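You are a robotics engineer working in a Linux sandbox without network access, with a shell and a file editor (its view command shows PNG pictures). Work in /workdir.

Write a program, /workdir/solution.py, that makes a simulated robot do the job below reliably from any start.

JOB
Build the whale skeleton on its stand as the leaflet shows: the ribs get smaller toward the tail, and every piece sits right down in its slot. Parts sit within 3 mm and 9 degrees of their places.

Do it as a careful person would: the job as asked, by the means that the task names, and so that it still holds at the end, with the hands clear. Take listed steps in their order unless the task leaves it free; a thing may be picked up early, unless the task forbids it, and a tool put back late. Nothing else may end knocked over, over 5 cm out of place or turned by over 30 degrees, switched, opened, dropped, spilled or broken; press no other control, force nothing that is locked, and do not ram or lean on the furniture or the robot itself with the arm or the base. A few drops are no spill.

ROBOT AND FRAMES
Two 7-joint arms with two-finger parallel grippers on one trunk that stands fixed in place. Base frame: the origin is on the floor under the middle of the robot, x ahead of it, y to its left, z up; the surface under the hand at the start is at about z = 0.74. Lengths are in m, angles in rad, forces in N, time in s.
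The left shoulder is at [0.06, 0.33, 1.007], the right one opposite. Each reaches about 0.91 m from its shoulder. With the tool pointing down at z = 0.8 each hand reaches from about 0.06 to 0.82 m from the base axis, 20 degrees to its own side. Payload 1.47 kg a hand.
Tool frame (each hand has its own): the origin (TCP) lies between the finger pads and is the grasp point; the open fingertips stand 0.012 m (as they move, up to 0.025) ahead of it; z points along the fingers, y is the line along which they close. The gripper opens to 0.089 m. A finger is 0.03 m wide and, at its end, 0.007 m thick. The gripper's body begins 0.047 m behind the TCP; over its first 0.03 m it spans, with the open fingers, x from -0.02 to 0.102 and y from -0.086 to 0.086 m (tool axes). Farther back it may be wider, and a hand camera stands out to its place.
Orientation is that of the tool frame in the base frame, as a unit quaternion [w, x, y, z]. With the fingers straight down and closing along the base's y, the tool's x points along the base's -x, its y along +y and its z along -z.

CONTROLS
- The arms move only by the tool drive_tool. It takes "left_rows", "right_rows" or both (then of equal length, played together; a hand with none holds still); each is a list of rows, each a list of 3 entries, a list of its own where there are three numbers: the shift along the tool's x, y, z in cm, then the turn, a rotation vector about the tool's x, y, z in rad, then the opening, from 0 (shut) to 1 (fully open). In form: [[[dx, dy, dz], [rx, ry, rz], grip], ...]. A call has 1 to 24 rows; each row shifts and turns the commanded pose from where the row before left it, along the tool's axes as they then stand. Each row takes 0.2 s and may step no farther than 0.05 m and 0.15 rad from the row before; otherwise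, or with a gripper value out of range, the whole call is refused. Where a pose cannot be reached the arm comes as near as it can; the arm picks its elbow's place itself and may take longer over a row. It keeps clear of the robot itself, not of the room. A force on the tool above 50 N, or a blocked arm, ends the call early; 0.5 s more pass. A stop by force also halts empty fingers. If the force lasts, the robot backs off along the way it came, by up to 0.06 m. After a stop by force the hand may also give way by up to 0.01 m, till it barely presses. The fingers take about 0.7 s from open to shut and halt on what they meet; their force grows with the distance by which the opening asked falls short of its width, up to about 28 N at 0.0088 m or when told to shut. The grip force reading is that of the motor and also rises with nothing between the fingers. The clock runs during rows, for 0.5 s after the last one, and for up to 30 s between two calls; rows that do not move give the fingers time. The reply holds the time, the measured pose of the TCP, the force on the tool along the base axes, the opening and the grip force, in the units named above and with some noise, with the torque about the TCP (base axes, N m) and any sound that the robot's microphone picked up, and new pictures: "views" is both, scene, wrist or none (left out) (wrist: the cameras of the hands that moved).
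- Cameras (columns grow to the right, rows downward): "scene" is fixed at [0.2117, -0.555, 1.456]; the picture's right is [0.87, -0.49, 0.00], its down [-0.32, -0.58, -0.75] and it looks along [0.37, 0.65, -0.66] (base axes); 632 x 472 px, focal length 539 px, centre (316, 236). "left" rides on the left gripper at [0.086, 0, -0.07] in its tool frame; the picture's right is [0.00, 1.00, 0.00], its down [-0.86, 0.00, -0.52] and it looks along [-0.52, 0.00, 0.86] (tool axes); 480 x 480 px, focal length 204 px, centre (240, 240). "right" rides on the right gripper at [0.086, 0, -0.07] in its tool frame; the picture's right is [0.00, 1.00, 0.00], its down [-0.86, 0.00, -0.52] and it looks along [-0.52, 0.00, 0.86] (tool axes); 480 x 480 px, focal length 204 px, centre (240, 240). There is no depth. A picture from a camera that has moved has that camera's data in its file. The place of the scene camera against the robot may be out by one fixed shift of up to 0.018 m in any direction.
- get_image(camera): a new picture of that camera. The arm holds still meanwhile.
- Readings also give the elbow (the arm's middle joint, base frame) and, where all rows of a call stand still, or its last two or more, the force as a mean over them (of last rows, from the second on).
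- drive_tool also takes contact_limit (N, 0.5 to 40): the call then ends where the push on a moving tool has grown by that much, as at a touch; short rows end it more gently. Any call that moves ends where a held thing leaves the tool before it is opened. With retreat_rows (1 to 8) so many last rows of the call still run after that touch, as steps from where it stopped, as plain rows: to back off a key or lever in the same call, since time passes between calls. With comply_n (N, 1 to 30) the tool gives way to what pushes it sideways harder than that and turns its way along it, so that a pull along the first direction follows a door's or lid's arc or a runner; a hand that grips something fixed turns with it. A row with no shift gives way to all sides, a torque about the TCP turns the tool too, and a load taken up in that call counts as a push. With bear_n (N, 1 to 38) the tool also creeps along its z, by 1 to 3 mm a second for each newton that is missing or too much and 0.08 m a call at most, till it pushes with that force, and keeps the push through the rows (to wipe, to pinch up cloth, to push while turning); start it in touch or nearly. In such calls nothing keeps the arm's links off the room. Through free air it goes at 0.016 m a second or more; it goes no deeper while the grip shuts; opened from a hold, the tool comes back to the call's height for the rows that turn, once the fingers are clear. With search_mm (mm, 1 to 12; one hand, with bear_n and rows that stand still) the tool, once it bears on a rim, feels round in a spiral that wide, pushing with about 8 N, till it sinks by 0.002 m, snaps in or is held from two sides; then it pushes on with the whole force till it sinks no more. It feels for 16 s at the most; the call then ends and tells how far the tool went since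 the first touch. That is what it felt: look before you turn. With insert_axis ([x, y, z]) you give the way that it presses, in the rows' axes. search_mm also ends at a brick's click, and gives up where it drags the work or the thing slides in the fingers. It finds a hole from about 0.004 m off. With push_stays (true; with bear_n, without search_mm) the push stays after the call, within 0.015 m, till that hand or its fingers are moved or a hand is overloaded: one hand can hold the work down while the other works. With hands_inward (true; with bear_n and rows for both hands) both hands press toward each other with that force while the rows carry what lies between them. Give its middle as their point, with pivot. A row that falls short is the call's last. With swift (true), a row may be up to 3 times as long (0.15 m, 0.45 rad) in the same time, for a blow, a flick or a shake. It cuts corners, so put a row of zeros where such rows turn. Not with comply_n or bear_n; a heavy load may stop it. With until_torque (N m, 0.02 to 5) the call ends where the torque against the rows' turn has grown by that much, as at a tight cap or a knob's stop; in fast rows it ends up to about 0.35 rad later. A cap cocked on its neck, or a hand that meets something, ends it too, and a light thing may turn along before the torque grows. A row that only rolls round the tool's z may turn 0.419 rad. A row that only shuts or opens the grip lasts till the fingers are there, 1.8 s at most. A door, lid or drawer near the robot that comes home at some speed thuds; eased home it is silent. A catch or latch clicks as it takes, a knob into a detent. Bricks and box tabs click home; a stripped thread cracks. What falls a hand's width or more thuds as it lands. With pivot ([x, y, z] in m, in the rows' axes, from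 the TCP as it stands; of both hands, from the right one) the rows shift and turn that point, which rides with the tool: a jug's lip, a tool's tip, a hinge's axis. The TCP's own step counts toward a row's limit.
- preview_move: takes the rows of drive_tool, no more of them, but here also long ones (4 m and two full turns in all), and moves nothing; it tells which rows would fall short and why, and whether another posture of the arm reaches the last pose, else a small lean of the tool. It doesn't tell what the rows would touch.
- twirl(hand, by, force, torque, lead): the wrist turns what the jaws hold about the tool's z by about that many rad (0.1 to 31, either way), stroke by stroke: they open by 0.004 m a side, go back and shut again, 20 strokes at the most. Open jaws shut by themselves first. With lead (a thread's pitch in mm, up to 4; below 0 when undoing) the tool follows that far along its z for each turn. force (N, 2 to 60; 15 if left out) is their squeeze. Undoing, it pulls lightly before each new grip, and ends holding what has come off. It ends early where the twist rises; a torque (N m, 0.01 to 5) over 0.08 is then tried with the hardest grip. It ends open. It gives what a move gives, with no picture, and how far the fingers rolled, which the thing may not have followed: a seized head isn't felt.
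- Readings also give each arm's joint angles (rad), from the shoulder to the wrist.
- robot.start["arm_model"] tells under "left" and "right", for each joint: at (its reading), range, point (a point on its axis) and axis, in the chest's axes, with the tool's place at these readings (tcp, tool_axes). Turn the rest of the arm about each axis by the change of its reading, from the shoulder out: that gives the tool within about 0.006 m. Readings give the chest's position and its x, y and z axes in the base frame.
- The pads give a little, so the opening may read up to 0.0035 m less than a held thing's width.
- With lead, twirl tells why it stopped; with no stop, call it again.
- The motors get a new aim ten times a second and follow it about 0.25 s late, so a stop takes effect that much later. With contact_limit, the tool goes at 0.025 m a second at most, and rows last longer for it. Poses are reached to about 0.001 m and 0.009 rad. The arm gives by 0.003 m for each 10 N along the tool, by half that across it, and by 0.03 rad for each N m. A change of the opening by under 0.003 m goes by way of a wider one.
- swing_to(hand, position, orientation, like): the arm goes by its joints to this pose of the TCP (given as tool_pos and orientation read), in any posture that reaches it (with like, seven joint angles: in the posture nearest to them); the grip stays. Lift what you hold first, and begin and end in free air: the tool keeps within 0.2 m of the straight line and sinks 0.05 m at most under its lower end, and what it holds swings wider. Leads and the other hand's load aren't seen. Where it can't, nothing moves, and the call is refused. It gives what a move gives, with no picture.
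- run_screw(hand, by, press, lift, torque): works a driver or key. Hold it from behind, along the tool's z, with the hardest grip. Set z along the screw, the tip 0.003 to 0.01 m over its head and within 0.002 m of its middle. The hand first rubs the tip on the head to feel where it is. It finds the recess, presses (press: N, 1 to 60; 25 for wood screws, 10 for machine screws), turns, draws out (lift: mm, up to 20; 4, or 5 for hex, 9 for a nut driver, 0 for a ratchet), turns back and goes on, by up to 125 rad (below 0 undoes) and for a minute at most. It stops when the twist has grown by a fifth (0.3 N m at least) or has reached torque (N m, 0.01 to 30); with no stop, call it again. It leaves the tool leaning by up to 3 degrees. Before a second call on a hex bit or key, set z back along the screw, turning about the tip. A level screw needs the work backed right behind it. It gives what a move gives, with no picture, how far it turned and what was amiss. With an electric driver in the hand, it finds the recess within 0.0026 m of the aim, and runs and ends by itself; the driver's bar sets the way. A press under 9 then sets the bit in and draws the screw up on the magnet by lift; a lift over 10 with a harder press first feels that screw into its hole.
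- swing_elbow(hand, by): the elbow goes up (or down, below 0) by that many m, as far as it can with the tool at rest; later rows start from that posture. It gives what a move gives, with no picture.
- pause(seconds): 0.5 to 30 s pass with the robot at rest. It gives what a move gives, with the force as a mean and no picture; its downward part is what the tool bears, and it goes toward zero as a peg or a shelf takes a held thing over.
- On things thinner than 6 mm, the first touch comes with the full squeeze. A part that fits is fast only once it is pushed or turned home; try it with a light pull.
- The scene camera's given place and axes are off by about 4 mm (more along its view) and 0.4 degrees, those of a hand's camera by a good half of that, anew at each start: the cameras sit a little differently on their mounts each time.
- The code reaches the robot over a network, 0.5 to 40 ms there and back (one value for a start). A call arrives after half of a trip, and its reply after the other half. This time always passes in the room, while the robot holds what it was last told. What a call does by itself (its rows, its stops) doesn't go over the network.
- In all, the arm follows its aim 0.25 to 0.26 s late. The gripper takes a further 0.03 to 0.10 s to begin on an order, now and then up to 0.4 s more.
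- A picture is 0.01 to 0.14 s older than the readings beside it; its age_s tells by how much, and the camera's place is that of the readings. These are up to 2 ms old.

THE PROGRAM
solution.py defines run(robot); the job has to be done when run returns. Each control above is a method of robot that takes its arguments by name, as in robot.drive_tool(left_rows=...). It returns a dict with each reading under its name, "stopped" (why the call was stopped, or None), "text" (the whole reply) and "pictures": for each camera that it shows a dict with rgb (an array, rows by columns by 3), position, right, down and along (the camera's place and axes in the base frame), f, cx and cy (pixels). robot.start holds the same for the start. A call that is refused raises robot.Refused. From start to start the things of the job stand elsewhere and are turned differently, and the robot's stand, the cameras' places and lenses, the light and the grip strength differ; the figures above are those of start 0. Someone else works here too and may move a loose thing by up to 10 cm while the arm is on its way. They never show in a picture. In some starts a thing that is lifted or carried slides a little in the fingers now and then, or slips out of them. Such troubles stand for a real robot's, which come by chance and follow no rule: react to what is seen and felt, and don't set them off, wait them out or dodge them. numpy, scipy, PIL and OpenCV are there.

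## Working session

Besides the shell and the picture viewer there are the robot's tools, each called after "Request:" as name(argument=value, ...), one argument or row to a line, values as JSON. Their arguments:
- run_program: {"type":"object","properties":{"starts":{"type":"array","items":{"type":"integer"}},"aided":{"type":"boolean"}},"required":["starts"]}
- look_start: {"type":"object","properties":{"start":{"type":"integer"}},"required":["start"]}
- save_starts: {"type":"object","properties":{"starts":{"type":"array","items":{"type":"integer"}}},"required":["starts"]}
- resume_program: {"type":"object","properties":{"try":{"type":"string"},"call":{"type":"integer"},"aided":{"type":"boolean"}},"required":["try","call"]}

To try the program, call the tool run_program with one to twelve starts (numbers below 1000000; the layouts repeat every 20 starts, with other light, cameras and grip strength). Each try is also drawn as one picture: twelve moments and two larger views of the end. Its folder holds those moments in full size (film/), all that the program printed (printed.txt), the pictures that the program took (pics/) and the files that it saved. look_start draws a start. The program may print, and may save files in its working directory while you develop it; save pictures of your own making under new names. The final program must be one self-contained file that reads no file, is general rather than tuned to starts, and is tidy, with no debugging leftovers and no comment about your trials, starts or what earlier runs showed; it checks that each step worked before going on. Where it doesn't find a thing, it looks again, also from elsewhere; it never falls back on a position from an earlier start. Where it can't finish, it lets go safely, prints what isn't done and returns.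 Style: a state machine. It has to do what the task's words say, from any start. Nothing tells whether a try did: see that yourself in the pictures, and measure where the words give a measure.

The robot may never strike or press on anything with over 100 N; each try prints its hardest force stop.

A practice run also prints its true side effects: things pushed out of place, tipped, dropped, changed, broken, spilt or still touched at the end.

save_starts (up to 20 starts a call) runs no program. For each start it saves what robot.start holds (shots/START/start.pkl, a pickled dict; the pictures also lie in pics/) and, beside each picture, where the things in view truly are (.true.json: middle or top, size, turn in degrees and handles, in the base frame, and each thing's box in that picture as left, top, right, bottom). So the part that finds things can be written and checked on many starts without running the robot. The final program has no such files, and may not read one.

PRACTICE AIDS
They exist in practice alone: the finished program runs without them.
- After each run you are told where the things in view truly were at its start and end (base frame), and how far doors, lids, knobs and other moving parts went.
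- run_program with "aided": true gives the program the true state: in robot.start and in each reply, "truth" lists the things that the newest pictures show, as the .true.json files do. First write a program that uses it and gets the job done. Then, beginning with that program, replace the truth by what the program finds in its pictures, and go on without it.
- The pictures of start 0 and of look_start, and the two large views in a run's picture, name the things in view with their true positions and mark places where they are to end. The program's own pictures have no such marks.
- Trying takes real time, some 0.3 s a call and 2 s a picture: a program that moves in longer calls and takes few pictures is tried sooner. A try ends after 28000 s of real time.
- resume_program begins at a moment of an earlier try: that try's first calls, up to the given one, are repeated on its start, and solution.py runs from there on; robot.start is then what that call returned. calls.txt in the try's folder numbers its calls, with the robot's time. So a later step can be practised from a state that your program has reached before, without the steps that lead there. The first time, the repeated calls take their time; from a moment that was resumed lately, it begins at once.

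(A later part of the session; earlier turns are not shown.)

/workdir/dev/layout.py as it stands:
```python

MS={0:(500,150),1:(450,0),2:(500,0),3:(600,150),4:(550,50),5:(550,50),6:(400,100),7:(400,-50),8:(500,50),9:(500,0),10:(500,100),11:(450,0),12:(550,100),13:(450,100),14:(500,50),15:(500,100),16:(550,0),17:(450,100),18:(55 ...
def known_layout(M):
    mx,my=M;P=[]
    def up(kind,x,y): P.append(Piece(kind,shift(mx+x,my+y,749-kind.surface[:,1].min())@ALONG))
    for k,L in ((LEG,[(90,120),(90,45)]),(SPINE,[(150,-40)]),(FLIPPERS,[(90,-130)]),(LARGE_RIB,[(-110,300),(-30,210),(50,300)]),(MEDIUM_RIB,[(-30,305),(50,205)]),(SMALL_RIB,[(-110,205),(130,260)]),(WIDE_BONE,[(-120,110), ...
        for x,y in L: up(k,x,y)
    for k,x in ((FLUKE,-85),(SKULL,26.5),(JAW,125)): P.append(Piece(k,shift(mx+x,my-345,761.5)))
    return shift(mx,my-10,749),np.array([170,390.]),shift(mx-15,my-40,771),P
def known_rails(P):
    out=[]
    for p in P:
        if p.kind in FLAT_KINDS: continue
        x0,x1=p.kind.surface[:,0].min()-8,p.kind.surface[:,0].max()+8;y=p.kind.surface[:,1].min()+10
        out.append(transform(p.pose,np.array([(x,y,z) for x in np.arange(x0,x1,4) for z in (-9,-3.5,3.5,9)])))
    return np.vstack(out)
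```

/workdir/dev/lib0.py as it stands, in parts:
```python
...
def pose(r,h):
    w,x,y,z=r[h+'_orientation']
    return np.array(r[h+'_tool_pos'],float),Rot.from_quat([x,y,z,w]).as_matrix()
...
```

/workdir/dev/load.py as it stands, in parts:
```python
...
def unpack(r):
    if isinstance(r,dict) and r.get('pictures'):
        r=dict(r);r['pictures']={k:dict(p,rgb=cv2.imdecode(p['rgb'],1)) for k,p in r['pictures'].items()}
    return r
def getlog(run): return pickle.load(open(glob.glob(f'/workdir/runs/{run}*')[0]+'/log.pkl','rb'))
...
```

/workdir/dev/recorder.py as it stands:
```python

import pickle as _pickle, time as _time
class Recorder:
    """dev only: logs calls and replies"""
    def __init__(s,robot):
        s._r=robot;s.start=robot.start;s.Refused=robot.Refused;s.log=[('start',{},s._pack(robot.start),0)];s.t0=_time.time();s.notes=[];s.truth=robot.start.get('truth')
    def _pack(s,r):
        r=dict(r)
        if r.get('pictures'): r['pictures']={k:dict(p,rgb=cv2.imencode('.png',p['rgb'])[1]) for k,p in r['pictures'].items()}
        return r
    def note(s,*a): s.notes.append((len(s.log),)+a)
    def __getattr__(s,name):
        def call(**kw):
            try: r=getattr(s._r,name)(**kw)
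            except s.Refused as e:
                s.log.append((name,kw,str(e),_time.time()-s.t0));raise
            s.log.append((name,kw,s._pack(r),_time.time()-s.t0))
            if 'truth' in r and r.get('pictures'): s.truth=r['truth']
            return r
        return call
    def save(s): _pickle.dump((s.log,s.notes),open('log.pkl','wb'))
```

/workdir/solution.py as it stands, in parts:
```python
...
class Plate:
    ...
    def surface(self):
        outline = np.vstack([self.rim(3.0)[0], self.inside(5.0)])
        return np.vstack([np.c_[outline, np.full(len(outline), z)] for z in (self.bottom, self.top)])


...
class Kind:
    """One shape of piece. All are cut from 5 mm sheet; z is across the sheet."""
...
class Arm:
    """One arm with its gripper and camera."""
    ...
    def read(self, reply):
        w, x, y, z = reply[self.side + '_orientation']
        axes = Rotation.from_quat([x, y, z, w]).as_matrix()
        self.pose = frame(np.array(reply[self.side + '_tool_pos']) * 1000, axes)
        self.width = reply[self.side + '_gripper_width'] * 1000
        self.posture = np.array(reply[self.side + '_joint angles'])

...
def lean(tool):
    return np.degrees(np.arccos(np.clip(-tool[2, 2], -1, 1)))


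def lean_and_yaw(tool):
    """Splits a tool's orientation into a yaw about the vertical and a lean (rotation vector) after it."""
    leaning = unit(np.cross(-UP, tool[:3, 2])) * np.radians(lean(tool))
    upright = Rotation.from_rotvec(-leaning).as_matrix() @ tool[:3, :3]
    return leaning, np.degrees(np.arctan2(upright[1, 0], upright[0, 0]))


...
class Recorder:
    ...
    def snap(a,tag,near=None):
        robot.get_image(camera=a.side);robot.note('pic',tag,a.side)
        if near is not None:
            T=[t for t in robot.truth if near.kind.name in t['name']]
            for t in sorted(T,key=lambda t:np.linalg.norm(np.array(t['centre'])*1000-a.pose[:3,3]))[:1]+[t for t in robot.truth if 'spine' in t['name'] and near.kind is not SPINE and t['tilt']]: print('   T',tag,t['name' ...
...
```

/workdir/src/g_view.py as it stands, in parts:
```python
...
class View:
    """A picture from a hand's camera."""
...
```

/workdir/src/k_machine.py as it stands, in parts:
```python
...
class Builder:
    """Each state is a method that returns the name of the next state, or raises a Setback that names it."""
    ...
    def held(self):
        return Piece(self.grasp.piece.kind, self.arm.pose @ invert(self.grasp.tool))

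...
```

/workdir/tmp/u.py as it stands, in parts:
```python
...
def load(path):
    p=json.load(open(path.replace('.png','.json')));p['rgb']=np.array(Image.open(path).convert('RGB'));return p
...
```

```bash
cd /workdir; cat > dev/hooks.py <<'E'

import sys as _sys, io as _io, traceback as _tb, base64 as _b64
np.set_printoptions(suppress=True,precision=2,linewidth=220)
_G=globals()
def _dump(b):
    names={id(v):k for k,v in _G.items() if isinstance(v,(Kind,type)) and (isinstance(v,Kind) or v.__module__==Kind.__module__)}
    class P(_pickle.Pickler):
        def persistent_id(s,o): return 'robot' if o is b.arms[0].robot else names.get(id(o))
    f=_io.BytesIO();d={k:v for k,v in b.__dict__.items() if not callable(v)};d['overviews']=[];P(f).dump(d);return f.getvalue()
def _load(b,data):
    rob=b.arms[0].robot
    class U(_pickle.Unpickler):
        def persistent_load(s,k): return rob if k=='robot' else _G[k]
    b.__dict__.update(U(_io.BytesIO(data)).load())
TR=[];SNAP={}
def tr(*a): TR.append(' '.join(str(x) for x in a))
def instrument(b,rec):
    def now():
        for l in rec.log[::-1]:
            if isinstance(l[2],dict) and 't' in l[2]: return l[2]['t']
    def wrap(name):
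        f=getattr(b,name)
        def g():
            n=len(rec.log)-1;tr(f'[{n} {now():.0f}s] {name}',(b.step.name if b.step and name in('approach','relay') else ''));rec.note('state',name)
            if name not in('overview','survey'): SNAP[n,name]=_dump(b)
            if name=='approach':
                q=b.grasp;tr(f"      {q.arm.side} cost {q.cost:.2f} lean {lean(q.take):.0f} {lean(q.put):.0f} yaw {lean_and_yaw(q.take)[1]:.0f} {lean_and_yaw(q.put)[1]:.0f} w {q.width} open {q.opening} tool {q.tool[:3,3]} at {q.piece.middle}")
            try: return f()
            except Setback as s: tr('   !! SETBACK',s,'->',s.state,'tcp',b.arm.pose[:3,3],'q',np.round(np.degrees(b.arm.posture)));raise
        setattr(b,name,g)
    for name in STATES:
        if hasattr(b,name): wrap(name)
    init=getattr(Fit,'_orig',Fit.__init__);Fit._orig=init
    def fit(s,views,pieces,*a,**k):
        init(s,views,pieces,*a,**k);fr=_sys._getframe(1)
        if fr.f_code.co_name in('fit','<genexpr>','fit_loose'): fr=fr.f_back
        tr(f"      fit {fr.f_code.co_name:12} {pieces[0].kind.name[:10]:10} v{len(views)} s{s.score:5.2f} n{s.count:<4} {s.deviation[:3]} {np.degrees(s.deviation[3:])}"+(f" at {s.pose[:3,3]}" if fr.f_code.co_name=='find_piece' else ''))
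    Fit.__init__=fit
    look=getattr(Arm,'_orig',Arm.look);Arm._orig=look
    def lk(a):
        v=look(a);v.call=len(rec.log)-1;s=f"    pic {v.call} {a.side[0]} {a.pose[:3,3]} err {(a.pose-a.aim)[:3,3]} w{a.width:.1f}"
        T=rec.truth or []
        if a.grasp:
            mid=b.held().middle
            for t in sorted([t for t in T if a.grasp.piece.kind.name in t['name']],key=lambda t:np.linalg.norm(np.array(t['centre'])*1000-mid))[:1]:
                z=b.held().surface[:,2];bb=b.held().surface;s+=f" | held true-model {np.array(t['centre'])*1000-(bb.min(0)+bb.max(0))/2} tilt {t['tilt']}"
        s+=''.join(f" | spine {t['centre']} tilt {t['tilt']}" for t in T if 'spine' in t['name'] and t['tilt'] and t['centre'][2]>.8)
        tr(s);return v
    Arm.look=lk
    pl=b.pass_ledge
    def pass_ledge(*a):
        r=pl(*a);q=b.grasp;nom=b.scene.base.pose@b.step.seat
        tr(f"    ledge {a} {'ok' if r else 'MISS'} held-seat {(b.held().pose-nom)[:3,3]} goal-seat {(q.goal-nom)[:2,3]}");return r
    b.pass_ledge=pass_ledge
STATES='overview survey seek find_stand choose approach grip lift carry align insert verify examine dropped blocked put_back press_spine inspect give_up relay set_aside'.split()
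RESUME=None
def dev_setup(b,rec): pass
def run(robot):
    rec=Recorder(robot)
    try:
        if RESUME:
            b=Builder.__new__(Builder);a=Arm.__new__(Arm);a.robot=rec;b.arms=[a];_load(b,_b64.b64decode(RESUME[1]))
        else: b=Builder(rec)
        instrument(b,rec);dev_setup(b,rec)
        b.run(RESUME[0] if RESUME else 'overview')
    except Exception: print(_tb.format_exc());tr(_tb.format_exc())
    finally:
        rec.save();open('trace.txt','w').write('\n'.join(TR)+'\n');_pickle.dump(SNAP,open('snap.pkl','wb'));print('calls',len(rec.log),'real',round(rec.log[-1][3]))
E
cat > build.sh <<'E'
#!/bin/bash
# build.sh final | dev [extra files]
cd /workdir
if [ "$1" = final ]; then cat src/[a-z]_*.py > solution.py; else shift; cat src/[a-y]_*.py dev/recorder.py dev/hooks.py "$@" > solution.py; fi
python3 -c "compile(open('solution.py').read(),'s','exec')" && wc -l solution.py
E
chmod +x build.sh
cat > dev/replay.py <<'E'
# offline replay of a logged run (same code => same decisions)
exec(open('/workdir/dev/load.py').read())
exec(open('/workdir/dev/recorder.py').read());exec(open('/workdir/dev/hooks.py').read())
class Refused(Exception): pass
class EndOfLog(Exception): pass
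class Replay:
    Refused=Refused
    def __init__(s,run,at=0):
        s.log,s.notes=getlog(run);s.start=unpack(s.log[0][2]);s.i=at
    def __getattr__(s,name):
        def call(**kw):
            s.i+=1
            if s.i>=len(s.log) or s.log[s.i][0]!=name: raise EndOfLog(f'{s.i} {name}')
            r=s.log[s.i][2]
            if isinstance(r,str): raise Refused(r)
            return unpack(r)
        return call
def rundir(run): return glob.glob(f'/workdir/runs/{run}*')[0]
def snaps(run): return pickle.load(open(rundir(run)+'/snap.pkl','rb'))
def restore(run,call,state=None,rep=None):
    "builder as it was at the last state entry at or before this call"
    S=snaps(run);key=[k for k in S if k[0]<=call and state in(None,k[1])][-1]
    rep=rep or Replay(run);rep.i=key[0];rec=Recorder(rep);b=Builder.__new__(Builder);a=Arm.__new__(Arm);a.robot=rec;b.arms=[a];_load(b,S[key]);b.rec=rec;b.rep=rep;b.key=key;return b
def view_at(b,call):
    log=b.rep.log;side=log[call][1]['camera'];a=[a for a in b.arms if a.side==side][0]
    last=[l[2] for l in log[:call] if isinstance(l[2],dict) and 't' in l[2]][-1];keep=(a.pose,a.width,a.posture);a.read(last)
    v=View(a,unpack(log[call][2])['pictures'][side]);v.call=call;v.truth=log[call][2].get('truth');a.pose,a.width,a.posture=keep;return v
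def pic_calls(b,lo=0,hi=1e9): return [i for i,l in enumerate(b.rep.log) if l[0]=='get_image' and lo<=i<=hi]
E
./build.sh dev
```

```text
1868 solution.py
```

Request:
run_program(
  starts=[0,1,2,5,6,8],
  aided=true,
)

```text
start 0: the program ran to its end; ended at 1858 s after 975 calls; force stops 0; side effects: none; picture: runs/014_start0/film.png
truly, at the start (base frame, m): stand leg middle [0.59, 0.27, 0.807], turned -90.0 degrees; stand leg middle [0.59, 0.195, 0.807], turned -90.0 degrees; whale spine middle [0.65, 0.115, 0.771], turned -90.0 degrees; flipper piece middle [0.59, 0.02, 0.787], turned -90.0 degrees; large rib middle [0.39, 0.45, 0.797], turned -90.0 degrees; large rib middle [0.47, 0.36, 0.797], turned -90.0 degrees; large rib middle [0.55, 0.45, 0.797], turned -90.0 degrees; medium rib middle [0.47, 0.455, 0.789], turned -90.0 degrees; medium rib middle [0.55, 0.355, 0.789], turned -90.0 degrees; small rib middle [0.39, 0.355, 0.781], turned -90.0 degrees; small rib middle [0.63, 0.41, 0.781], turned -90.0 degrees; wide tail bone middle [0.38, 0.26, 0.772], turned -90.0 degrees; wide tail bone middle [0.38, 0.11, 0.772], turned -90.0 degrees; wide tail bone middle [0.38, 0.035, 0.772], turned -90.0 degrees; narrow tail bone middle [0.38, 0.185, 0.768], turned -90.0 degrees; narrow tail bone middle [0.38, -0.035, 0.768], turned -90.0 degrees
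truly, at the end (base frame, m): stand leg middle [0.485, 0.042, 0.817], turned 179.0 degrees; stand leg middle [0.492, 0.163, 0.818], turned 179.0 degrees; whale spine middle [0.481, 0.11, 0.842], turned -87.0 degrees; large rib middle [0.42, 0.448, 0.761], turned -91.0 degrees; large rib middle [0.5, 0.358, 0.761], turned -92.0 degrees; large rib middle [0.523, 0.451, 0.761], turned -90.0 degrees; medium rib middle [0.473, 0.455, 0.789], turned -90.0 degrees; medium rib middle [0.55, 0.355, 0.789], turned -90.0 degrees; small rib middle [0.39, 0.355, 0.781], turned -90.0 degrees; small rib middle [0.63, 0.41, 0.781], turned -90.0 degrees; wide tail bone middle [0.38, 0.26, 0.772], turned -90.0 degrees; wide tail bone middle [0.38, 0.11, 0.772], turned -90.0 degrees; wide tail bone middle [0.38, 0.035, 0.772], turned -90.0 degrees; narrow tail bone middle [0.38, 0.185, 0.768], turned -90.0 degrees; narrow tail bone middle [0.38, -0.035, 0.768], turned -90.0 degrees; whale skull middle [0.527, -0.179, 0.764], turned -90.0 degrees
front leg, insert: the piece does not go in
front leg, examine: the front leg is not in its seat
spine, find_stand: the spine is not level
spine, find_stand: the spine is not level
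spine, find_stand: the spine is not level
spine, find_stand: the spine is not level
spine, find_stand: the spine is not level
spine, find_stand: the spine is not level
spine, find_stand: the spine is not level
spine, find_stand: the spine is not level
spine, find_stand: the spine is not level
spine, find_stand: the spine is not level
spine, find_stand: the spine is not level
spine, find_stand: the spine is not level
spine, find_stand: the spine is not level
spine, find_stand: the spine is not level
spine, find_stand: the spine is not level
spine, find_stand: the spine is not level
spine, find_stand: the spine is not level
large rib in notch 2, align: the stand is not where it was
large rib in notch 2, approach: the piece is not where it was
large rib in notch 2, carry: the arm fell short
large rib in notch 2, approach: the piece is not where it was
large rib in notch 2, align: the stand is not where it was
large rib in notch 2, carry: the arm fell short
large rib in notch 2, carry: the arm fell short
large rib in notch 2, put_back: the arm fell short
large rib in notch 2, approach: the piece is not where it was
large rib in notch 2, carry: the arm fell short
large rib in notch 2, carry: the arm fell short
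large rib in notch 2, approach: the piece is not where it was
large rib in notch 2, carry: the arm fell short
large rib in notch 2, carry: the arm fell short
large rib in notch 2, carry: the arm fell short
large rib in notch 2, approach: the piece is not where it was
large rib in notch 2, choose: no grasp brings the piece to its place
Not done: large rib in notch 2, large rib in notch 3, large rib in notch 4, medium rib in notch 5, medium rib in notch 6, small rib in notch 7, small rib in notch 8, flipper piece in notch 1, wide tail bone in notch 9, wide tail bone in notch 10, wide tail bone in notch 11, narrow tail bone in notch 12, narrow tail bone in notch 13, fluke, jaw, skull
calls 976 real 2433

start 1: the program ran to its end; ended at 1274 s after 802 calls; force stops 0; side effects: none; picture: runs/014_start1/film.png
truly, at the start (base frame, m): stand leg middle [0.54, 0.12, 0.807], turned -90.0 degrees; stand leg middle [0.54, 0.045, 0.807], turned -90.0 degrees; whale spine middle [0.6, -0.035, 0.771], turned -90.0 degrees; flipper piece middle [0.54, -0.13, 0.787], turned -90.0 degrees; large rib middle [0.34, 0.3, 0.797], turned -90.0 degrees; large rib middle [0.42, 0.21, 0.797], turned -90.0 degrees; large rib middle [0.5, 0.3, 0.797], turned -90.0 degrees; medium rib middle [0.42, 0.305, 0.789], turned -90.0 degrees; medium rib middle [0.5, 0.205, 0.789], turned -90.0 degrees; small rib middle [0.34, 0.205, 0.781], turned -90.0 degrees; small rib middle [0.58, 0.26, 0.781], turned -90.0 degrees; wide tail bone middle [0.33, 0.11, 0.772], turned -90.0 degrees; wide tail bone middle [0.33, -0.04, 0.772], turned -90.0 degrees; wide tail bone middle [0.33, -0.115, 0.772], turned -90.0 degrees; narrow tail bone middle [0.33, 0.035, 0.768],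 turned -90.0 degrees; narrow tail bone middle [0.33, -0.185, 0.768], turned -90.0 degrees
truly, at the end (base frame, m): stand leg middle [0.435, -0.103, 0.817], turned -180.0 degrees; stand leg middle [0.443, -0.036, 0.773], turned -172.0 degrees; whale spine middle [0.379, 0.121, 0.778], turned -103.0 degrees; flipper piece middle [0.54, -0.13, 0.787], turned -90.0 degrees; large rib middle [0.365, 0.159, 0.785], turned 117.0 degrees; large rib middle [0.371, 0.179, 0.783], turned 154.0 degrees; large rib middle [0.366, 0.209, 0.766], turned -68.0 degrees; medium rib middle [0.35, 0.145, 0.772], turned 116.0 degrees; medium rib middle [0.37, 0.119, 0.778], turned 135.0 degrees; small rib middle [0.317, 0.266, 0.758], turned 173.0 degrees; wide tail bone middle [0.33, 0.109, 0.772], turned -90.0 degrees; wide tail bone middle [0.33, -0.04, 0.772], turned -90.0 degrees; wide tail bone middle [0.33, -0.115, 0.772], turned -90.0 degrees; narrow tail bone middle [0.33, 0.051, 0.768], turned -90.0 degrees; narrow tail bone middle [0.33, -0.185, 0.768], turned -90.0 degrees; whale jaw middle [0.575, -0.331, 0.761], turned -90.0 degrees
small rib in notch 8, align: the stand is not where it was
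small rib in notch 8, find_stand: the spine is not level
small rib in notch 8, find_stand: the spine is not level
small rib in notch 8, find_stand: the spine is not level
small rib in notch 8, approach: the piece is not where it was
small rib in notch 8, seek: no missing piece is here
small rib in notch 8, seek: no missing piece is here
small rib in notch 8, seek: no missing piece is here
small rib in notch 8, seek: no missing piece is here
small rib in notch 8, seek: no missing piece is here
small rib in notch 8, seek: no missing piece is here
small rib in notch 8, seek: no missing piece is here
small rib in notch 8, seek: no missing piece is here
small rib in notch 8, seek: no missing piece is here
small rib in notch 8, seek: no missing piece is here
small rib in notch 8, seek: no missing piece is here
small rib in notch 8, seek: no missing piece is here
small rib in notch 8, seek: no missing piece is here
small rib in notch 8, seek: no missing piece is here
small rib in notch 8, seek: no missing piece is here
small rib in notch 8, seek: no missing piece is here
Not done: small rib in notch 8, flipper piece in notch 1, wide tail bone in notch 9, wide tail bone in notch 10, wide tail bone in notch 11, narrow tail bone in notch 12, narrow tail bone in notch 13, fluke, jaw, skull
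calls 803 real 1625

start 2: the program ran to its end; ended at 647 s after 400 calls; force stops 0; side effects: none; picture: runs/014_start2/film.png
truly, at the start (base frame, m): stand leg middle [0.59, 0.12, 0.807], turned -90.0 degrees; stand leg middle [0.59, 0.045, 0.807], turned -90.0 degrees; whale spine middle [0.65, -0.035, 0.771], turned -90.0 degrees; flipper piece middle [0.59, -0.13, 0.787], turned -90.0 degrees; large rib middle [0.39, 0.3, 0.797], turned -90.0 degrees; large rib middle [0.47, 0.21, 0.797], turned -90.0 degrees; large rib middle [0.55, 0.3, 0.797], turned -90.0 degrees; medium rib middle [0.47, 0.305, 0.789], turned -90.0 degrees; medium rib middle [0.55, 0.205, 0.789], turned -90.0 degrees; small rib middle [0.39, 0.205, 0.781], turned -90.0 degrees; small rib middle [0.63, 0.26, 0.781], turned -90.0 degrees; wide tail bone middle [0.38, 0.11, 0.772], turned -90.0 degrees; wide tail bone middle [0.38, -0.04, 0.772], turned -90.0 degrees; wide tail bone middle [0.38, -0.115, 0.772], turned -90.0 degrees; narrow tail bone middle [0.38, 0.035, 0.768], turned -90.0 degrees; narrow tail bone middle [0.38, -0.185, 0.768], turned -90.0 degrees
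truly, at the end (base frame, m): stand leg middle [0.485, -0.103, 0.817], turned -180.0 degrees; stand leg middle [0.485, 0.023, 0.817], turned -180.0 degrees; whale spine middle [0.485, -0.035, 0.861], turned -90.0 degrees; flipper piece middle [0.59, -0.13, 0.787], turned -90.0 degrees; large rib middle [0.485, -0.004, 0.855], turned 0.0 degrees; large rib middle [0.485, 0.014, 0.853], turned 0.0 degrees; large rib middle [0.485, 0.032, 0.851], turned 180.0 degrees; medium rib middle [0.485, -0.022, 0.863], turned 0.0 degrees; medium rib middle [0.485, -0.04, 0.864], turned 0.0 degrees; small rib middle [0.361, 0.203, 0.756], turned -88.0 degrees; small rib middle [0.485, -0.057, 0.871], turned 0.0 degrees; wide tail bone middle [0.38, 0.11, 0.772], turned -90.0 degrees; wide tail bone middle [0.38, -0.04, 0.772], turned -90.0 degrees; wide tail bone middle [0.38, -0.115, 0.772], turned -90.0 degrees; narrow tail bone middle [0.38, 0.035, 0.768], turned -90.0 degrees; narrow tail bone middle [0.38, -0.185, 0.768], turned -90.0 degrees
small rib in notch 8, align: the stand is not where it was
small rib in notch 8, approach: the piece is not where it was
small rib in notch 8, approach: the arm fell short
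small rib in notch 8, approach: the arm fell short
small rib in notch 8, blocked: the arm fell short
small rib in notch 8, blocked: the arm fell short
small rib in notch 8, blocked: the arm fell short
small rib in notch 8, blocked: the arm fell short
small rib in notch 8, blocked: the arm fell short
small rib in notch 8, blocked: the arm fell short
small rib in notch 8, blocked: the arm fell short
small rib in notch 8, blocked: the arm fell short
small rib in notch 8, blocked: the arm fell short
small rib in notch 8, blocked: the arm fell short
small rib in notch 8, blocked: the arm fell short
small rib in notch 8, blocked: the arm fell short
small rib in notch 8, blocked: the arm fell short
small rib in notch 8, blocked: the arm fell short
small rib in notch 8, blocked: the arm fell short
small rib in notch 8, blocked: the arm fell short
small rib in notch 8, blocked: the arm fell short
Not done: small rib in notch 8, flipper piece in notch 1, wide tail bone in notch 9, wide tail bone in notch 10, wide tail bone in notch 11, narrow tail bone in notch 12, narrow tail bone in notch 13, fluke, jaw, skull
calls 401 real 939

start 5: the program ran to its end; ended at 857 s after 519 calls; force stops 0; side effects: none; picture: runs/014_start5/film.png
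truly, at the start (base frame, m): stand leg middle [0.64, 0.17, 0.807], turned -90.0 degrees; stand leg middle [0.64, 0.095, 0.807], turned -90.0 degrees; whale spine middle [0.7, 0.015, 0.771], turned -90.0 degrees; flipper piece middle [0.64, -0.08, 0.787], turned -90.0 degrees; large rib middle [0.44, 0.35, 0.797], turned -90.0 degrees; large rib middle [0.52, 0.26, 0.797], turned -90.0 degrees; large rib middle [0.6, 0.35, 0.797], turned -90.0 degrees; medium rib middle [0.52, 0.355, 0.789], turned -90.0 degrees; medium rib middle [0.6, 0.255, 0.789], turned -90.0 degrees; small rib middle [0.44, 0.255, 0.781], turned -90.0 degrees; small rib middle [0.68, 0.31, 0.781], turned -90.0 degrees; wide tail bone middle [0.43, 0.16, 0.772], turned -90.0 degrees; wide tail bone middle [0.43, 0.01, 0.772], turned -90.0 degrees; wide tail bone middle [0.43, -0.065, 0.772], turned -90.0 degrees; narrow tail bone middle [0.43, 0.085, 0.768], turned -90.0 degrees; narrow tail bone middle [0.43, -0.135, 0.768], turned -90.0 degrees
truly, at the end (base frame, m): stand leg middle [0.626, -0.024, 0.855], turned 3.0 degrees; stand leg middle [0.612, 0.079, 0.788], turned 70.0 degrees; whale spine middle [0.659, 0.014, 0.803], turned -99.0 degrees; flipper piece middle [0.642, -0.08, 0.787], turned -90.0 degrees; large rib middle [0.411, 0.35, 0.756], turned -90.0 degrees; large rib middle [0.669, 0.063, 0.786], turned -167.0 degrees; large rib middle [0.667, 0.082, 0.787], turned 6.0 degrees; medium rib middle [0.52, 0.355, 0.789], turned -90.0 degrees; medium rib middle [0.6, 0.255, 0.789], turned -90.0 degrees; small rib middle [0.44, 0.255, 0.781], turned -90.0 degrees; small rib middle [0.68, 0.31, 0.781], turned -90.0 degrees; wide tail bone middle [0.43, 0.16, 0.772], turned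 -90.0 degrees; whale jaw middle [0.675, -0.281, 0.761], turned -90.0 degrees; whale skull middle [0.577, -0.279, 0.764], turned -90.0 degrees; tail fin middle [0.465, -0.3, 0.761], turned -90.0 degrees
large rib in notch 4, align: the stand is not where it was
large rib in notch 4, find_stand: the spine is not level
large rib in notch 4, find_stand: the spine is not level
large rib in notch 4, find_stand: the spine is not level
large rib in notch 4, find_stand: the spine is not level
large rib in notch 4, find_stand: the spine is not level
large rib in notch 4, find_stand: the spine is not level
large rib in notch 4, find_stand: the spine is not level
large rib in notch 4, find_stand: the spine is not level
large rib in notch 4, find_stand: the spine is not level
large rib in notch 4, approach: the piece is not where it was
large rib in notch 4, choose: no grasp brings the piece to its place
Not done: large rib in notch 4, medium rib in notch 5, medium rib in notch 6, small rib in notch 7, small rib in notch 8, flipper piece in notch 1, wide tail bone in notch 9, wide tail bone in notch 10, wide tail bone in notch 11, narrow tail bone in notch 12, narrow tail bone in notch 13, fluke, jaw, skull
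calls 520 real 1094

start 6: the program ran to its end; ended at 461 s after 287 calls; force stops 0; side effects: none; picture: runs/014_start6/film.png
truly, at the start (base frame, m): stand leg middle [0.49, 0.22, 0.807], turned -90.0 degrees; stand leg middle [0.49, 0.145, 0.807], turned -90.0 degrees; whale spine middle [0.55, 0.065, 0.771], turned -90.0 degrees; flipper piece middle [0.49, -0.03, 0.787], turned -90.0 degrees; large rib middle [0.29, 0.4, 0.797], turned -90.0 degrees; large rib middle [0.37, 0.31, 0.797], turned -90.0 degrees; large rib middle [0.45, 0.4, 0.797], turned -90.0 degrees; medium rib middle [0.37, 0.405, 0.789], turned -90.0 degrees; medium rib middle [0.45, 0.305, 0.789], turned -90.0 degrees; small rib middle [0.29, 0.305, 0.781], turned -90.0 degrees; small rib middle [0.53, 0.36, 0.781], turned -90.0 degrees; wide tail bone middle [0.28, 0.21, 0.772], turned -90.0 degrees; wide tail bone middle [0.28, 0.06, 0.772], turned -90.0 degrees; wide tail bone middle [0.28, -0.015, 0.772], turned -90.0 degrees; narrow tail bone middle [0.28, 0.135, 0.768], turned -90.0 degrees; narrow tail bone middle [0.28, -0.085, 0.768], turned -90.0 degrees
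truly, at the end (base frame, m): stand leg middle [0.385, -0.003, 0.817], turned 180.0 degrees; stand leg middle [0.41, 0.116, 0.82], turned -176.0 degrees; whale spine middle [0.428, 0.056, 0.84], turned -94.0 degrees; flipper piece middle [0.49, -0.03, 0.787], turned -90.0 degrees; large rib middle [0.297, 0.402, 0.762], turned -89.0 degrees; large rib middle [0.428, 0.103, 0.849], turned 7.0 degrees; large rib middle [0.428, 0.121, 0.853], turned -173.0 degrees; medium rib middle [0.37, 0.405, 0.789], turned -90.0 degrees; medium rib middle [0.45, 0.305, 0.789], turned -90.0 degrees; small rib middle [0.29, 0.305, 0.781], turned -90.0 degrees; small rib middle [0.53, 0.36, 0.781], turned -90.0 degrees; wide tail bone middle [0.28, 0.21, 0.772], turned -90.0 degrees; wide tail bone middle [0.28, 0.06, 0.772], turned -90.0 degrees; wide tail bone middle [0.28, -0.015, 0.772], turned -90.0 degrees; narrow tail bone middle [0.28, 0.135, 0.768], turned -90.0 degrees; narrow tail bone middle [0.28, -0.085, 0.768], turned -90.0 degrees
large rib in notch 4, align: the stand is not where it was
large rib in notch 4, approach: the piece is not where it was
large rib in notch 4, choose: no grasp brings the piece to its place
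Not done: large rib in notch 4, medium rib in notch 5, medium rib in notch 6, small rib in notch 7, small rib in notch 8, flipper piece in notch 1, wide tail bone in notch 9, wide tail bone in notch 10, wide tail bone in notch 11, narrow tail bone in notch 12, narrow tail bone in notch 13, fluke, jaw, skull
calls 288 real 660

start 8: the program ran to its end; ended at 810 s after 494 calls; force stops 0; side effects: none; picture: runs/014_start8/film.png
truly, at the start (base frame, m): stand leg middle [0.59, 0.17, 0.807], turned -90.0 degrees; stand leg middle [0.59, 0.095, 0.807], turned -90.0 degrees; whale spine middle [0.65, 0.015, 0.771], turned -90.0 degrees; flipper piece middle [0.59, -0.08, 0.787], turned -90.0 degrees; large rib middle [0.39, 0.35, 0.797], turned -90.0 degrees; large rib middle [0.47, 0.26, 0.797], turned -90.0 degrees; large rib middle [0.55, 0.35, 0.797], turned -90.0 degrees; medium rib middle [0.47, 0.355, 0.789], turned -90.0 degrees; medium rib middle [0.55, 0.255, 0.789], turned -90.0 degrees; small rib middle [0.39, 0.255, 0.781], turned -90.0 degrees; small rib middle [0.63, 0.31, 0.781], turned -90.0 degrees; wide tail bone middle [0.38, 0.16, 0.772], turned -90.0 degrees; wide tail bone middle [0.38, 0.01, 0.772], turned -90.0 degrees; wide tail bone middle [0.38, -0.065, 0.772], turned -90.0 degrees; narrow tail bone middle [0.38, 0.085, 0.768], turned -90.0 degrees; narrow tail bone middle [0.38, -0.135, 0.768], turned -90.0 degrees
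truly, at the end (base frame, m): stand leg middle [0.612, -0.003, 0.757], turned 178.0 degrees; stand leg middle [0.566, 0.076, 0.78], turned -3.0 degrees; whale spine middle [0.628, 0.015, 0.773], turned -94.0 degrees; flipper piece middle [0.59, -0.08, 0.787], turned -90.0 degrees; large rib middle [0.361, 0.351, 0.756], turned -88.0 degrees; large rib middle [0.627, 0.061, 0.784], turned 169.0 degrees; large rib middle [0.633, 0.079, 0.781], turned -20.0 degrees; medium rib middle [0.47, 0.355, 0.789], turned -90.0 degrees; medium rib middle [0.55, 0.255, 0.789], turned -90.0 degrees; small rib middle [0.39, 0.255, 0.781], turned -90.0 degrees; small rib middle [0.63, 0.31, 0.781], turned -90.0 degrees; wide tail bone middle [0.38, 0.16, 0.772], turned -90.0 degrees; wide tail bone middle [0.38, 0.01, 0.772], turned -90.0 degrees; wide tail bone middle [0.38, -0.065, 0.772], turned -90.0 degrees; narrow tail bone middle [0.38, 0.085, 0.768], turned -90.0 degrees; narrow tail bone middle [0.38, -0.135, 0.768], turned -90.0 degrees
large rib in notch 4, align: the stand is not where it was
large rib in notch 4, find_stand: the spine is not level
large rib in notch 4, find_stand: the spine is not level
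large rib in notch 4, find_stand: the spine is not level
large rib in notch 4, find_stand: the spine is not level
large rib in notch 4, find_stand: the spine is not level
large rib in notch 4, find_stand: the spine is not level
large rib in notch 4, find_stand: the spine is not level
large rib in notch 4, find_stand: the spine is not level
large rib in notch 4, find_stand: the spine is not level
large rib in notch 4, approach: the piece is not where it was
large rib in notch 4, choose: no grasp brings the piece to its place
Not done: large rib in notch 4, medium rib in notch 5, medium rib in notch 6, small rib in notch 7, small rib in notch 8, flipper piece in notch 1, wide tail bone in notch 9, wide tail bone in notch 10, wide tail bone in notch 11, narrow tail bone in notch 12, narrow tail bone in notch 13, fluke, jaw, skull
calls 495 real 1010
```

```bash
cd /workdir; grep -v find_piece runs/014_start6/trace.txt | cut -c1-190 | sed -n '22,190p'
```

```text
    pic 53 l [365.7 330.6 944.1] err [-0.64 -1.19 -0.54] w88.8
    pic 56 l [466.3 305.9 945.1] err [0.09 0.3  0.46] w88.8
    pic 58 l [466.5 126.2 944.4] err [ 0.29  0.6  -0.24] w88.8
[58 90s] choose 
[58 90s] approach front leg
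      left cost 0.28 lean 0 0 yaw 90 -0 w 5 open 19 tool [ 0.   97.07  0.  ] at [490.04 145.32 799.55]
    pic 62 l [419.3 146.2 933.1] err [-0.96  0.68 -0.53] w18.9
    pic 64 l [489.7 144.2 907.3] err [-0.56 -1.17 -1.19] w18.9
      fit approach     leg        v2 s 0.84 n165  [-0.06 -0.53 -0.03] [ 0.11 -0.29  0.32]
[64 121s] grip 
[67 126s] lift 
    pic 69 l [490.7 144.1 878.2] err [ 0.9 -0.4 -0.6] w5.2 | held true-model [ 0.15  0.57 -0.28] tilt 0
      fit see_held     leg        v1 s 0.65 n112  [-0.14  0.03  0.19] [ 0.12 -0.17 -0.02]
[69 128s] carry 
[70 132s] align 
    pic 71 l [385.  123.5 893.4] err [0.09 0.11 0.68] w4.9 | held true-model [ 0.91 -0.51 -0.29] tilt 0
      fit see_held     leg        v1 s 0.58 n89   [-0.01  0.04 -0.11] [0.   0.01 0.  ]
      fit follow_stand base       v1 s 0.69 n449  [-0.47 -0.01  0.  ] [-0.    0.   -0.04]
[73 134s] insert 
    ledge (12,) ok held-seat [-0.08  0.05  8.48] goal-seat [0. 0.]
[79 143s] verify 
    pic 80 l [383.6 123.9 918.3] err [-0.85  0.48 -0.25] w11.1
      fit follow_stand base       v1 s 0.67 n484  [0.13 0.07 0.  ] [-0.   -0.    0.24]
      fit fit_seated   leg        v1 s 0.65 n69   [-0.03  0.15  0.54] [ 0.07 -0.15  0.14]
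[80 143s] choose 
[80 143s] find_stand 
    pic 84 l [349.9  96.3 965.9] err [0.26 0.47 0.14] w11.1
    pic 87 l [350.1  25.1 965.6] err [ 0.46  0.16 -0.16] w11.1
      fit follow_stand base       v2 s 0.65 n860  [0.65 0.26 0.01] [ 0.    0.   -0.35]
[87 153s] choose 
[87 153s] approach rear leg
      left cost 0.28 lean 0 0 yaw 89 -0 w 5 open 19 tool [ 0.   97.07  0.  ] at [490.2  220.36 799.33]
    pic 90 l [419.8 221.6 934. ] err [-0.27  0.23  0.82] w18.8
    pic 92 l [488.9 220.9 907.6] err [-1.17  0.25 -0.67] w18.8
      fit approach     leg        v2 s 0.89 n165  [-0.14 -0.52 -0.  ] [ 0.28 -0.01  0.4 ]
[92 165s] grip 
[96 171s] lift 
    pic 98 l [491.6 220.  880.2] err [1.62 0.5  1.4 ] w5.1 | held true-model [ 0.29  0.45 -0.1 ] tilt 0
      fit see_held     leg        v1 s 0.66 n112  [-0.16  0.04  0.01] [ 0.   -0.2   0.01]
[98 172s] carry 
[99 177s] align 
    pic 100 l [383.1  -2.7 893.6] err [-2.15 -0.4   0.86] w5.1 | held true-model [ 0.96  0.62 -0.49] tilt 0
      fit see_held     leg        v1 s 0.54 n89   [ 0.    0.04 -0.07] [0.   0.02 0.  ]
      fit follow_stand base       v1 s 0.61 n627  [-0.6   0.51  0.01] [-0.  -0.   0.2]
[103 180s] insert 
    ledge (12,) ok held-seat [ 0.33 -1.2   0.13] goal-seat [ 1.55 -0.75]
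[110 191s] verify 
    pic 111 l [385.9  -3.2 919.3] err [-0.3 -0.7  0.5] w10.9
      fit follow_stand base       v1 s 0.62 n595  [ 0.03 -0.95  0.01] [ 0.   -0.   -0.19]
      fit fit_seated   leg        v1 s 0.69 n66   [ 0.1  -0.09 -1.92] [ 0.17  0.66 -0.12]
[111 191s] choose 
[111 191s] find_stand 
    pic 115 l [349.7  95.7 966.1] err [-0.01  0.05  0.3 ] w10.9
    pic 118 l [349.7  24.6 965.5] err [-0.01 -0.16 -0.3 ] w10.9
      fit follow_stand base       v2 s 0.63 n996  [0.66 0.35 0.  ] [0.   0.   0.05]
[118 201s] choose 
[118 201s] approach spine
      left cost 0.34 lean 0 0 yaw 90 90 w 5 open 19 tool [ 6.   28.07  0.  ] at [550.08  65.91 770.56]
    pic 121 l [479.   65.6 866.2] err [-1.   -0.45 -1.17] w18.6
    pic 123 l [546.3  64.2 841.9] err [-3.7  -1.9  -0.55] w18.6
      fit approach     spine      v2 s 0.81 n1000 [-0.02 -0.15  0.42] [-0.02  0.28 -0.05]
[123 214s] grip 
[128 221s] lift 
    pic 130 l [551.8  67.6 813.8] err [1.66 0.8  0.7 ] w4.8 | held true-model [0.24 0.63 0.15] tilt 0
      fit see_held     spine      v1 s 0.74 n369  [-0.17  0.08 -0.1 ] [ 0.08 -0.05  0.2 ]
[130 223s] carry 
[131 227s] align 
    pic 132 l [386.2  67.1 913.8] err [ 0.68 -0.35 -0.56] w4.8 | held true-model [-0.2   0.36  0.17] tilt 0
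      fit see_held     spine      v1 s 0.51 n376  [0.04 0.04 0.05] [0.   0.02 0.  ]
      fit follow_stand base       v1 s 0.87 n338  [-0.58 -0.24  0.  ] [-0.   -0.    0.09]
[135 230s] insert 
    ledge (20,) ok held-seat [-0.13  1.07 15.95] goal-seat [0. 0.]
    ledge (8,) ok held-seat [ 0.17 -0.03  3.75] goal-seat [0. 0.]
[143 242s] verify 
    pic 144 l [384.7  66.1 932.6] err [-0.19 -1.08 -0.12] w10.9
      fit follow_stand base       v1 s 0.75 n874  [ 0.23 -0.32  0.02] [-0.    0.   -0.07]
      fit fit_seated   spine      v1 s 0.68 n534  [-0.08  0.08  0.59] [-0.01  0.17 -0.01]
[144 242s] choose 
[144 242s] find_stand 
    pic 146 l [313.9  57.3 965.7] err [ 0.92 -1.1  -0.12] w10.9
    pic 150 l [349.7  24.5 966.5] err [-0.32 -0.06  0.68] w10.9
      fit follow_stand base       v2 s 0.70 n1970 [-0.07  0.28  0.01] [ 0.   -0.   -0.13]
      fit dip          spine      v2 s 0.78 n1005 [-0.14 -0.04  0.13] [ 0.05 -0.34  0.04]
      fit dip          spine      v2 s 0.78 n1005 [-0.08 -0.08  0.03] [ 0.13 -0.35  0.09]
[150 252s] choose 
[150 252s] approach large rib in notch 2
      left cost 0.18 lean 0 0 yaw 0 -90 w 12 open 26 tool [-0.   35.55 -8.  ] at [450.17 400.23 801.61]
    pic 154 l [441.4 399.5 901.9] err [-0.53 -0.59  0.61] w25.8
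      fit approach     large rib  v1 s 0.83 n156  [-0.45 -0.08 -0.05] [-0.01  0.14 -0.11]
[154 259s] grip 
[159 266s] lift 
    pic 161 l [442.7 400.4 870.4] err [ 1.   0.3 -0.2] w11.9 | held true-model [ 0.28 -0.85 -0.43] tilt 0
      fit see_held     large rib  v1 s 0.84 n220  [-0.3   0.16  0.53] [-0.28  0.07  0.15]
[161 267s] carry 
[163 274s] align 
    pic 164 l [385.6 138.9 938.6] err [ 0.04 -1.08 -2.22] w11.9 | held true-model [ 0.7  -0.28 -0.13] tilt 0
      fit see_held     large rib  v1 s 0.92 n219  [ 0.03  0.02 -0.05] [ 0.   -0.01  0.  ]
      fit follow_stand base       v1 s 0.81 n658  [-0.56  0.25  0.02] [-0.   -0.    0.08]
      fit align        spine      v1 s 0.74 n273  [-0.09 -0.01  0.01] [-0.   -0.    0.05]
[166 277s] insert 
    pic 169 l [385.3 141.1 923.3] err [ 0.38  0.84 -1.5 ] w11.9 | held true-model [ 0.12 -0.46  0.14] tilt 0
      fit dip          spine      v1 s 0.69 n292  [-0.07 -0.27  0.04] [ 0.06 -0.02 -0.01]
    ledge (24,) ok held-seat [ 0.15  0.9  18.5 ] goal-seat [-0.09 -0.  ]
    pic 172 l [385.1 140.9 909.8] err [ 0.18  0.64 -1.  ] w11.9 | held true-model [ 0.32 -0.26 -0.36] tilt 0
      fit dip          spine      v1 s 0.75 n308  [-0.05  0.14  0.07] [-0.03 -0.03 -0.01]
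    ledge (10,) ok held-seat [-0.05  0.7   5.  ] goal-seat [-0.09 -0.  ]
[176 288s] verify 
    pic 177 l [385.  142.  955.5] err [ 0.08  1.74 -1.8 ] w17.8
      fit follow_stand base       v1 s 0.81 n783  [ 0.38 -0.23  0.03] [-0.    0.   -0.06]
      fit fit_seated   large rib  v1 s 0.76 n152  [0.12 0.09 0.77] [ 0.14 -0.17  0.03]
[177 288s] choose 
[177 288s] approach large rib in notch 3
      left cost 0.28 lean 0 0 yaw -0 90 w 12 open 26 tool [ 0.   35.55  8.  ] at [370.09 310.37 801.29]
    pic 181 l [362.2 310.  900.9] err [ 0.31 -0.29 -0.07] w26.0
      fit approach     large rib  v1 s 0.84 n154  [-0.13 -0.17 -0.06] [0.12 0.14 0.11]
[181 294s] grip 
[186 301s] lift 
    pic 188 l [361.1 309.4 871.8] err [-0.4  -0.66  0.7 ] w12.2 | held true-model [ 0.45 -0.8   0.01] tilt 0
      fit see_held     large rib  v1 s 0.84 n225  [-0.05  0.15 -0.14] [-0.21  0.46 -0.05]
[188 303s] carry 
[190 310s] align 
    pic 191 l [383.7 105.7 942. ] err [-1.42 -0.32 -1.03] w12.2 | held true-model [ 0.11  0.06 -0.41] tilt 0
      fit see_held     large rib  v1 s 0.77 n218  [-0.05  0.1   0.  ] [-0.03 -0.03 -0.  ]
      fit follow_stand base       v1 s 0.70 n817  [0.17 0.07 0.01] [-0.    0.    0.16]
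      fit align        large rib  v1 s 0.69 n604  [0.01 0.02 0.  ] [-0.    0.    0.02]
[194 313s] insert 
    ledge (24,) ok held-seat [ 0.12  0.77 20.14] goal-seat [0.01 0.02]
    ledge (10,) ok held-seat [ 0.42 -0.33  5.74] goal-seat [0.01 0.02]
[202 324s] verify 
    pic 203 l [385.5 108.1 960. ] err [0.26 1.95 0.46] w18.1
      fit follow_stand base       v1 s 0.74 n805  [ 0.04 -0.22  0.  ] [-0.    0.   -0.03]
      fit fit_seated   large rib  v1 s 0.79 n125  [-0.11 -0.22 -0.91] [-0.4   0.05  0.15]
[203 324s] choose 
[203 324s] approach large rib in notch 4
      left cost 0.28 lean 0 0 yaw -180 90 w 12 open 26 tool [ 0.   35.55  8.  ] at [289.9  400.7  801.43]
    pic 207 l [297.  398.1 902.7] err [-0.86 -1.8   1.58] w26.1
      fit approach     large rib  v1 s 0.81 n152  [ 0.11 -0.35 -0.06] [-0.13 -0.11 -0.04]
[207 330s] grip 
[211 336s] lift 
    pic 213 l [298.9 400.3 869.6] err [ 0.4   0.24 -0.8 ] w12.2 | held true-model [-0.45 -0.72 -0.63] tilt 0
      fit see_held     large rib  v1 s 0.85 n238  [-0.4   0.    0.02] [ 0.2   0.27 -0.02]
[213 337s] carry 
[215 345s] align 
    pic 216 l [383.6  86.  946.6] err [-1.74 -2.04  2.82] w13.0 | held true-model [-0.99 22.79  9.34] tilt 46 | spine [0.409, 0.086, 0.878] tilt 24
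      fit see_held     large rib  v1 s 0.20 n221  [ 0.04 -0.    6.44] [-0.   -0.02  0.  ]
      fit see_held     large rib  v1 s 0.25 n234  [ 0.7  -0.01  5.35] [-0.21  3.52 -0.28]
      fit follow_stand base       v1 s-0.08 n897  [-0.14  0.17 -0.  ] [0.   0.   0.02]
   !! SETBACK the stand is not where it was -> put_back tcp [383.6  86.  946.6] q [  4. -13.  31. 133.   8.  58. 120.]
[216 345s] put_back 
[222 360s] choose 
[222 360s] find_stand 
    pic 226 l [313.9  58.9 966.3] err [0.81 0.35 0.42] w17.6 | spine [0.428, 0.056, 0.84] tilt 35
    pic 230 l [349.2  25.3 966.4] err [-0.93  0.6   0.52] w17.6 | spine [0.428, 0.056, 0.84] tilt 35
      fit follow_stand base       v2 s 0.06 n2367 [0.24 0.18 0.  ] [ 0.    0.   -0.11]
    pic 234 l [401.9  19.5 981.1] err [-0.29  0.3  -0.13] w17.6 | spine [0.428, 0.056, 0.84] tilt 35
    pic 238 l [426.4  77.1 980.9] err [ 0.04  0.35 -0.33] w17.6 | spine [0.428, 0.056, 0.84] tilt 35
    pic 242 l [368.4 103.2 981.5] err [-0.24  0.13  0.27] w17.6 | spine [0.428, 0.056, 0.84] tilt 35
      fit find_base    base       v5 s 0.40 n1577 [3.26 0.99 0.27] [-0.   -0.    1.77]
      fit find_base    base       v5 s 0.40 n1577 [ 1.97 -1.06  0.28] [-0.   -0.    0.87]
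      fit find_base    base       v5 s 0.40 n1577 [10.   13.85  0.28] [-0.  -0.  -0.1]
      fit find_base    base       v5 s 0.10 n1564 [17.35 -1.33  0.14] [ 0.    0.   -0.09]
      fit find_base    base       v5 s 0.40 n1577 [-0.48  0.34  0.27] [-0.   -0.   -0.11]
      fit follow_stand base       v5 s 0.00 n4977 [0.38 0.07 0.01] [-0.    0.   -0.15]
      fit dip          large rib  v5 s-0.18 n3094 [0.17 0.33 0.06] [ 2.93 -0.04  0.13]
      fit dip          large rib  v5 s-0.18 n3184 [0.29 0.03 0.14] [-0.22  0.03 -0.05]
[242 385s] choose 
[242 385s] approach large rib in notch 4
      left cost 0.32 lean 0 0 yaw -180 90 w 12 open 26 tool [ 0.   35.55  8.  ] at [290.01 400.35 801.37]
    pic 246 l [297.6 398.9 901.8] err [-0.18 -0.87  0.72] w26.2 | spine [0.428, 0.056, 0.84] tilt 35
```

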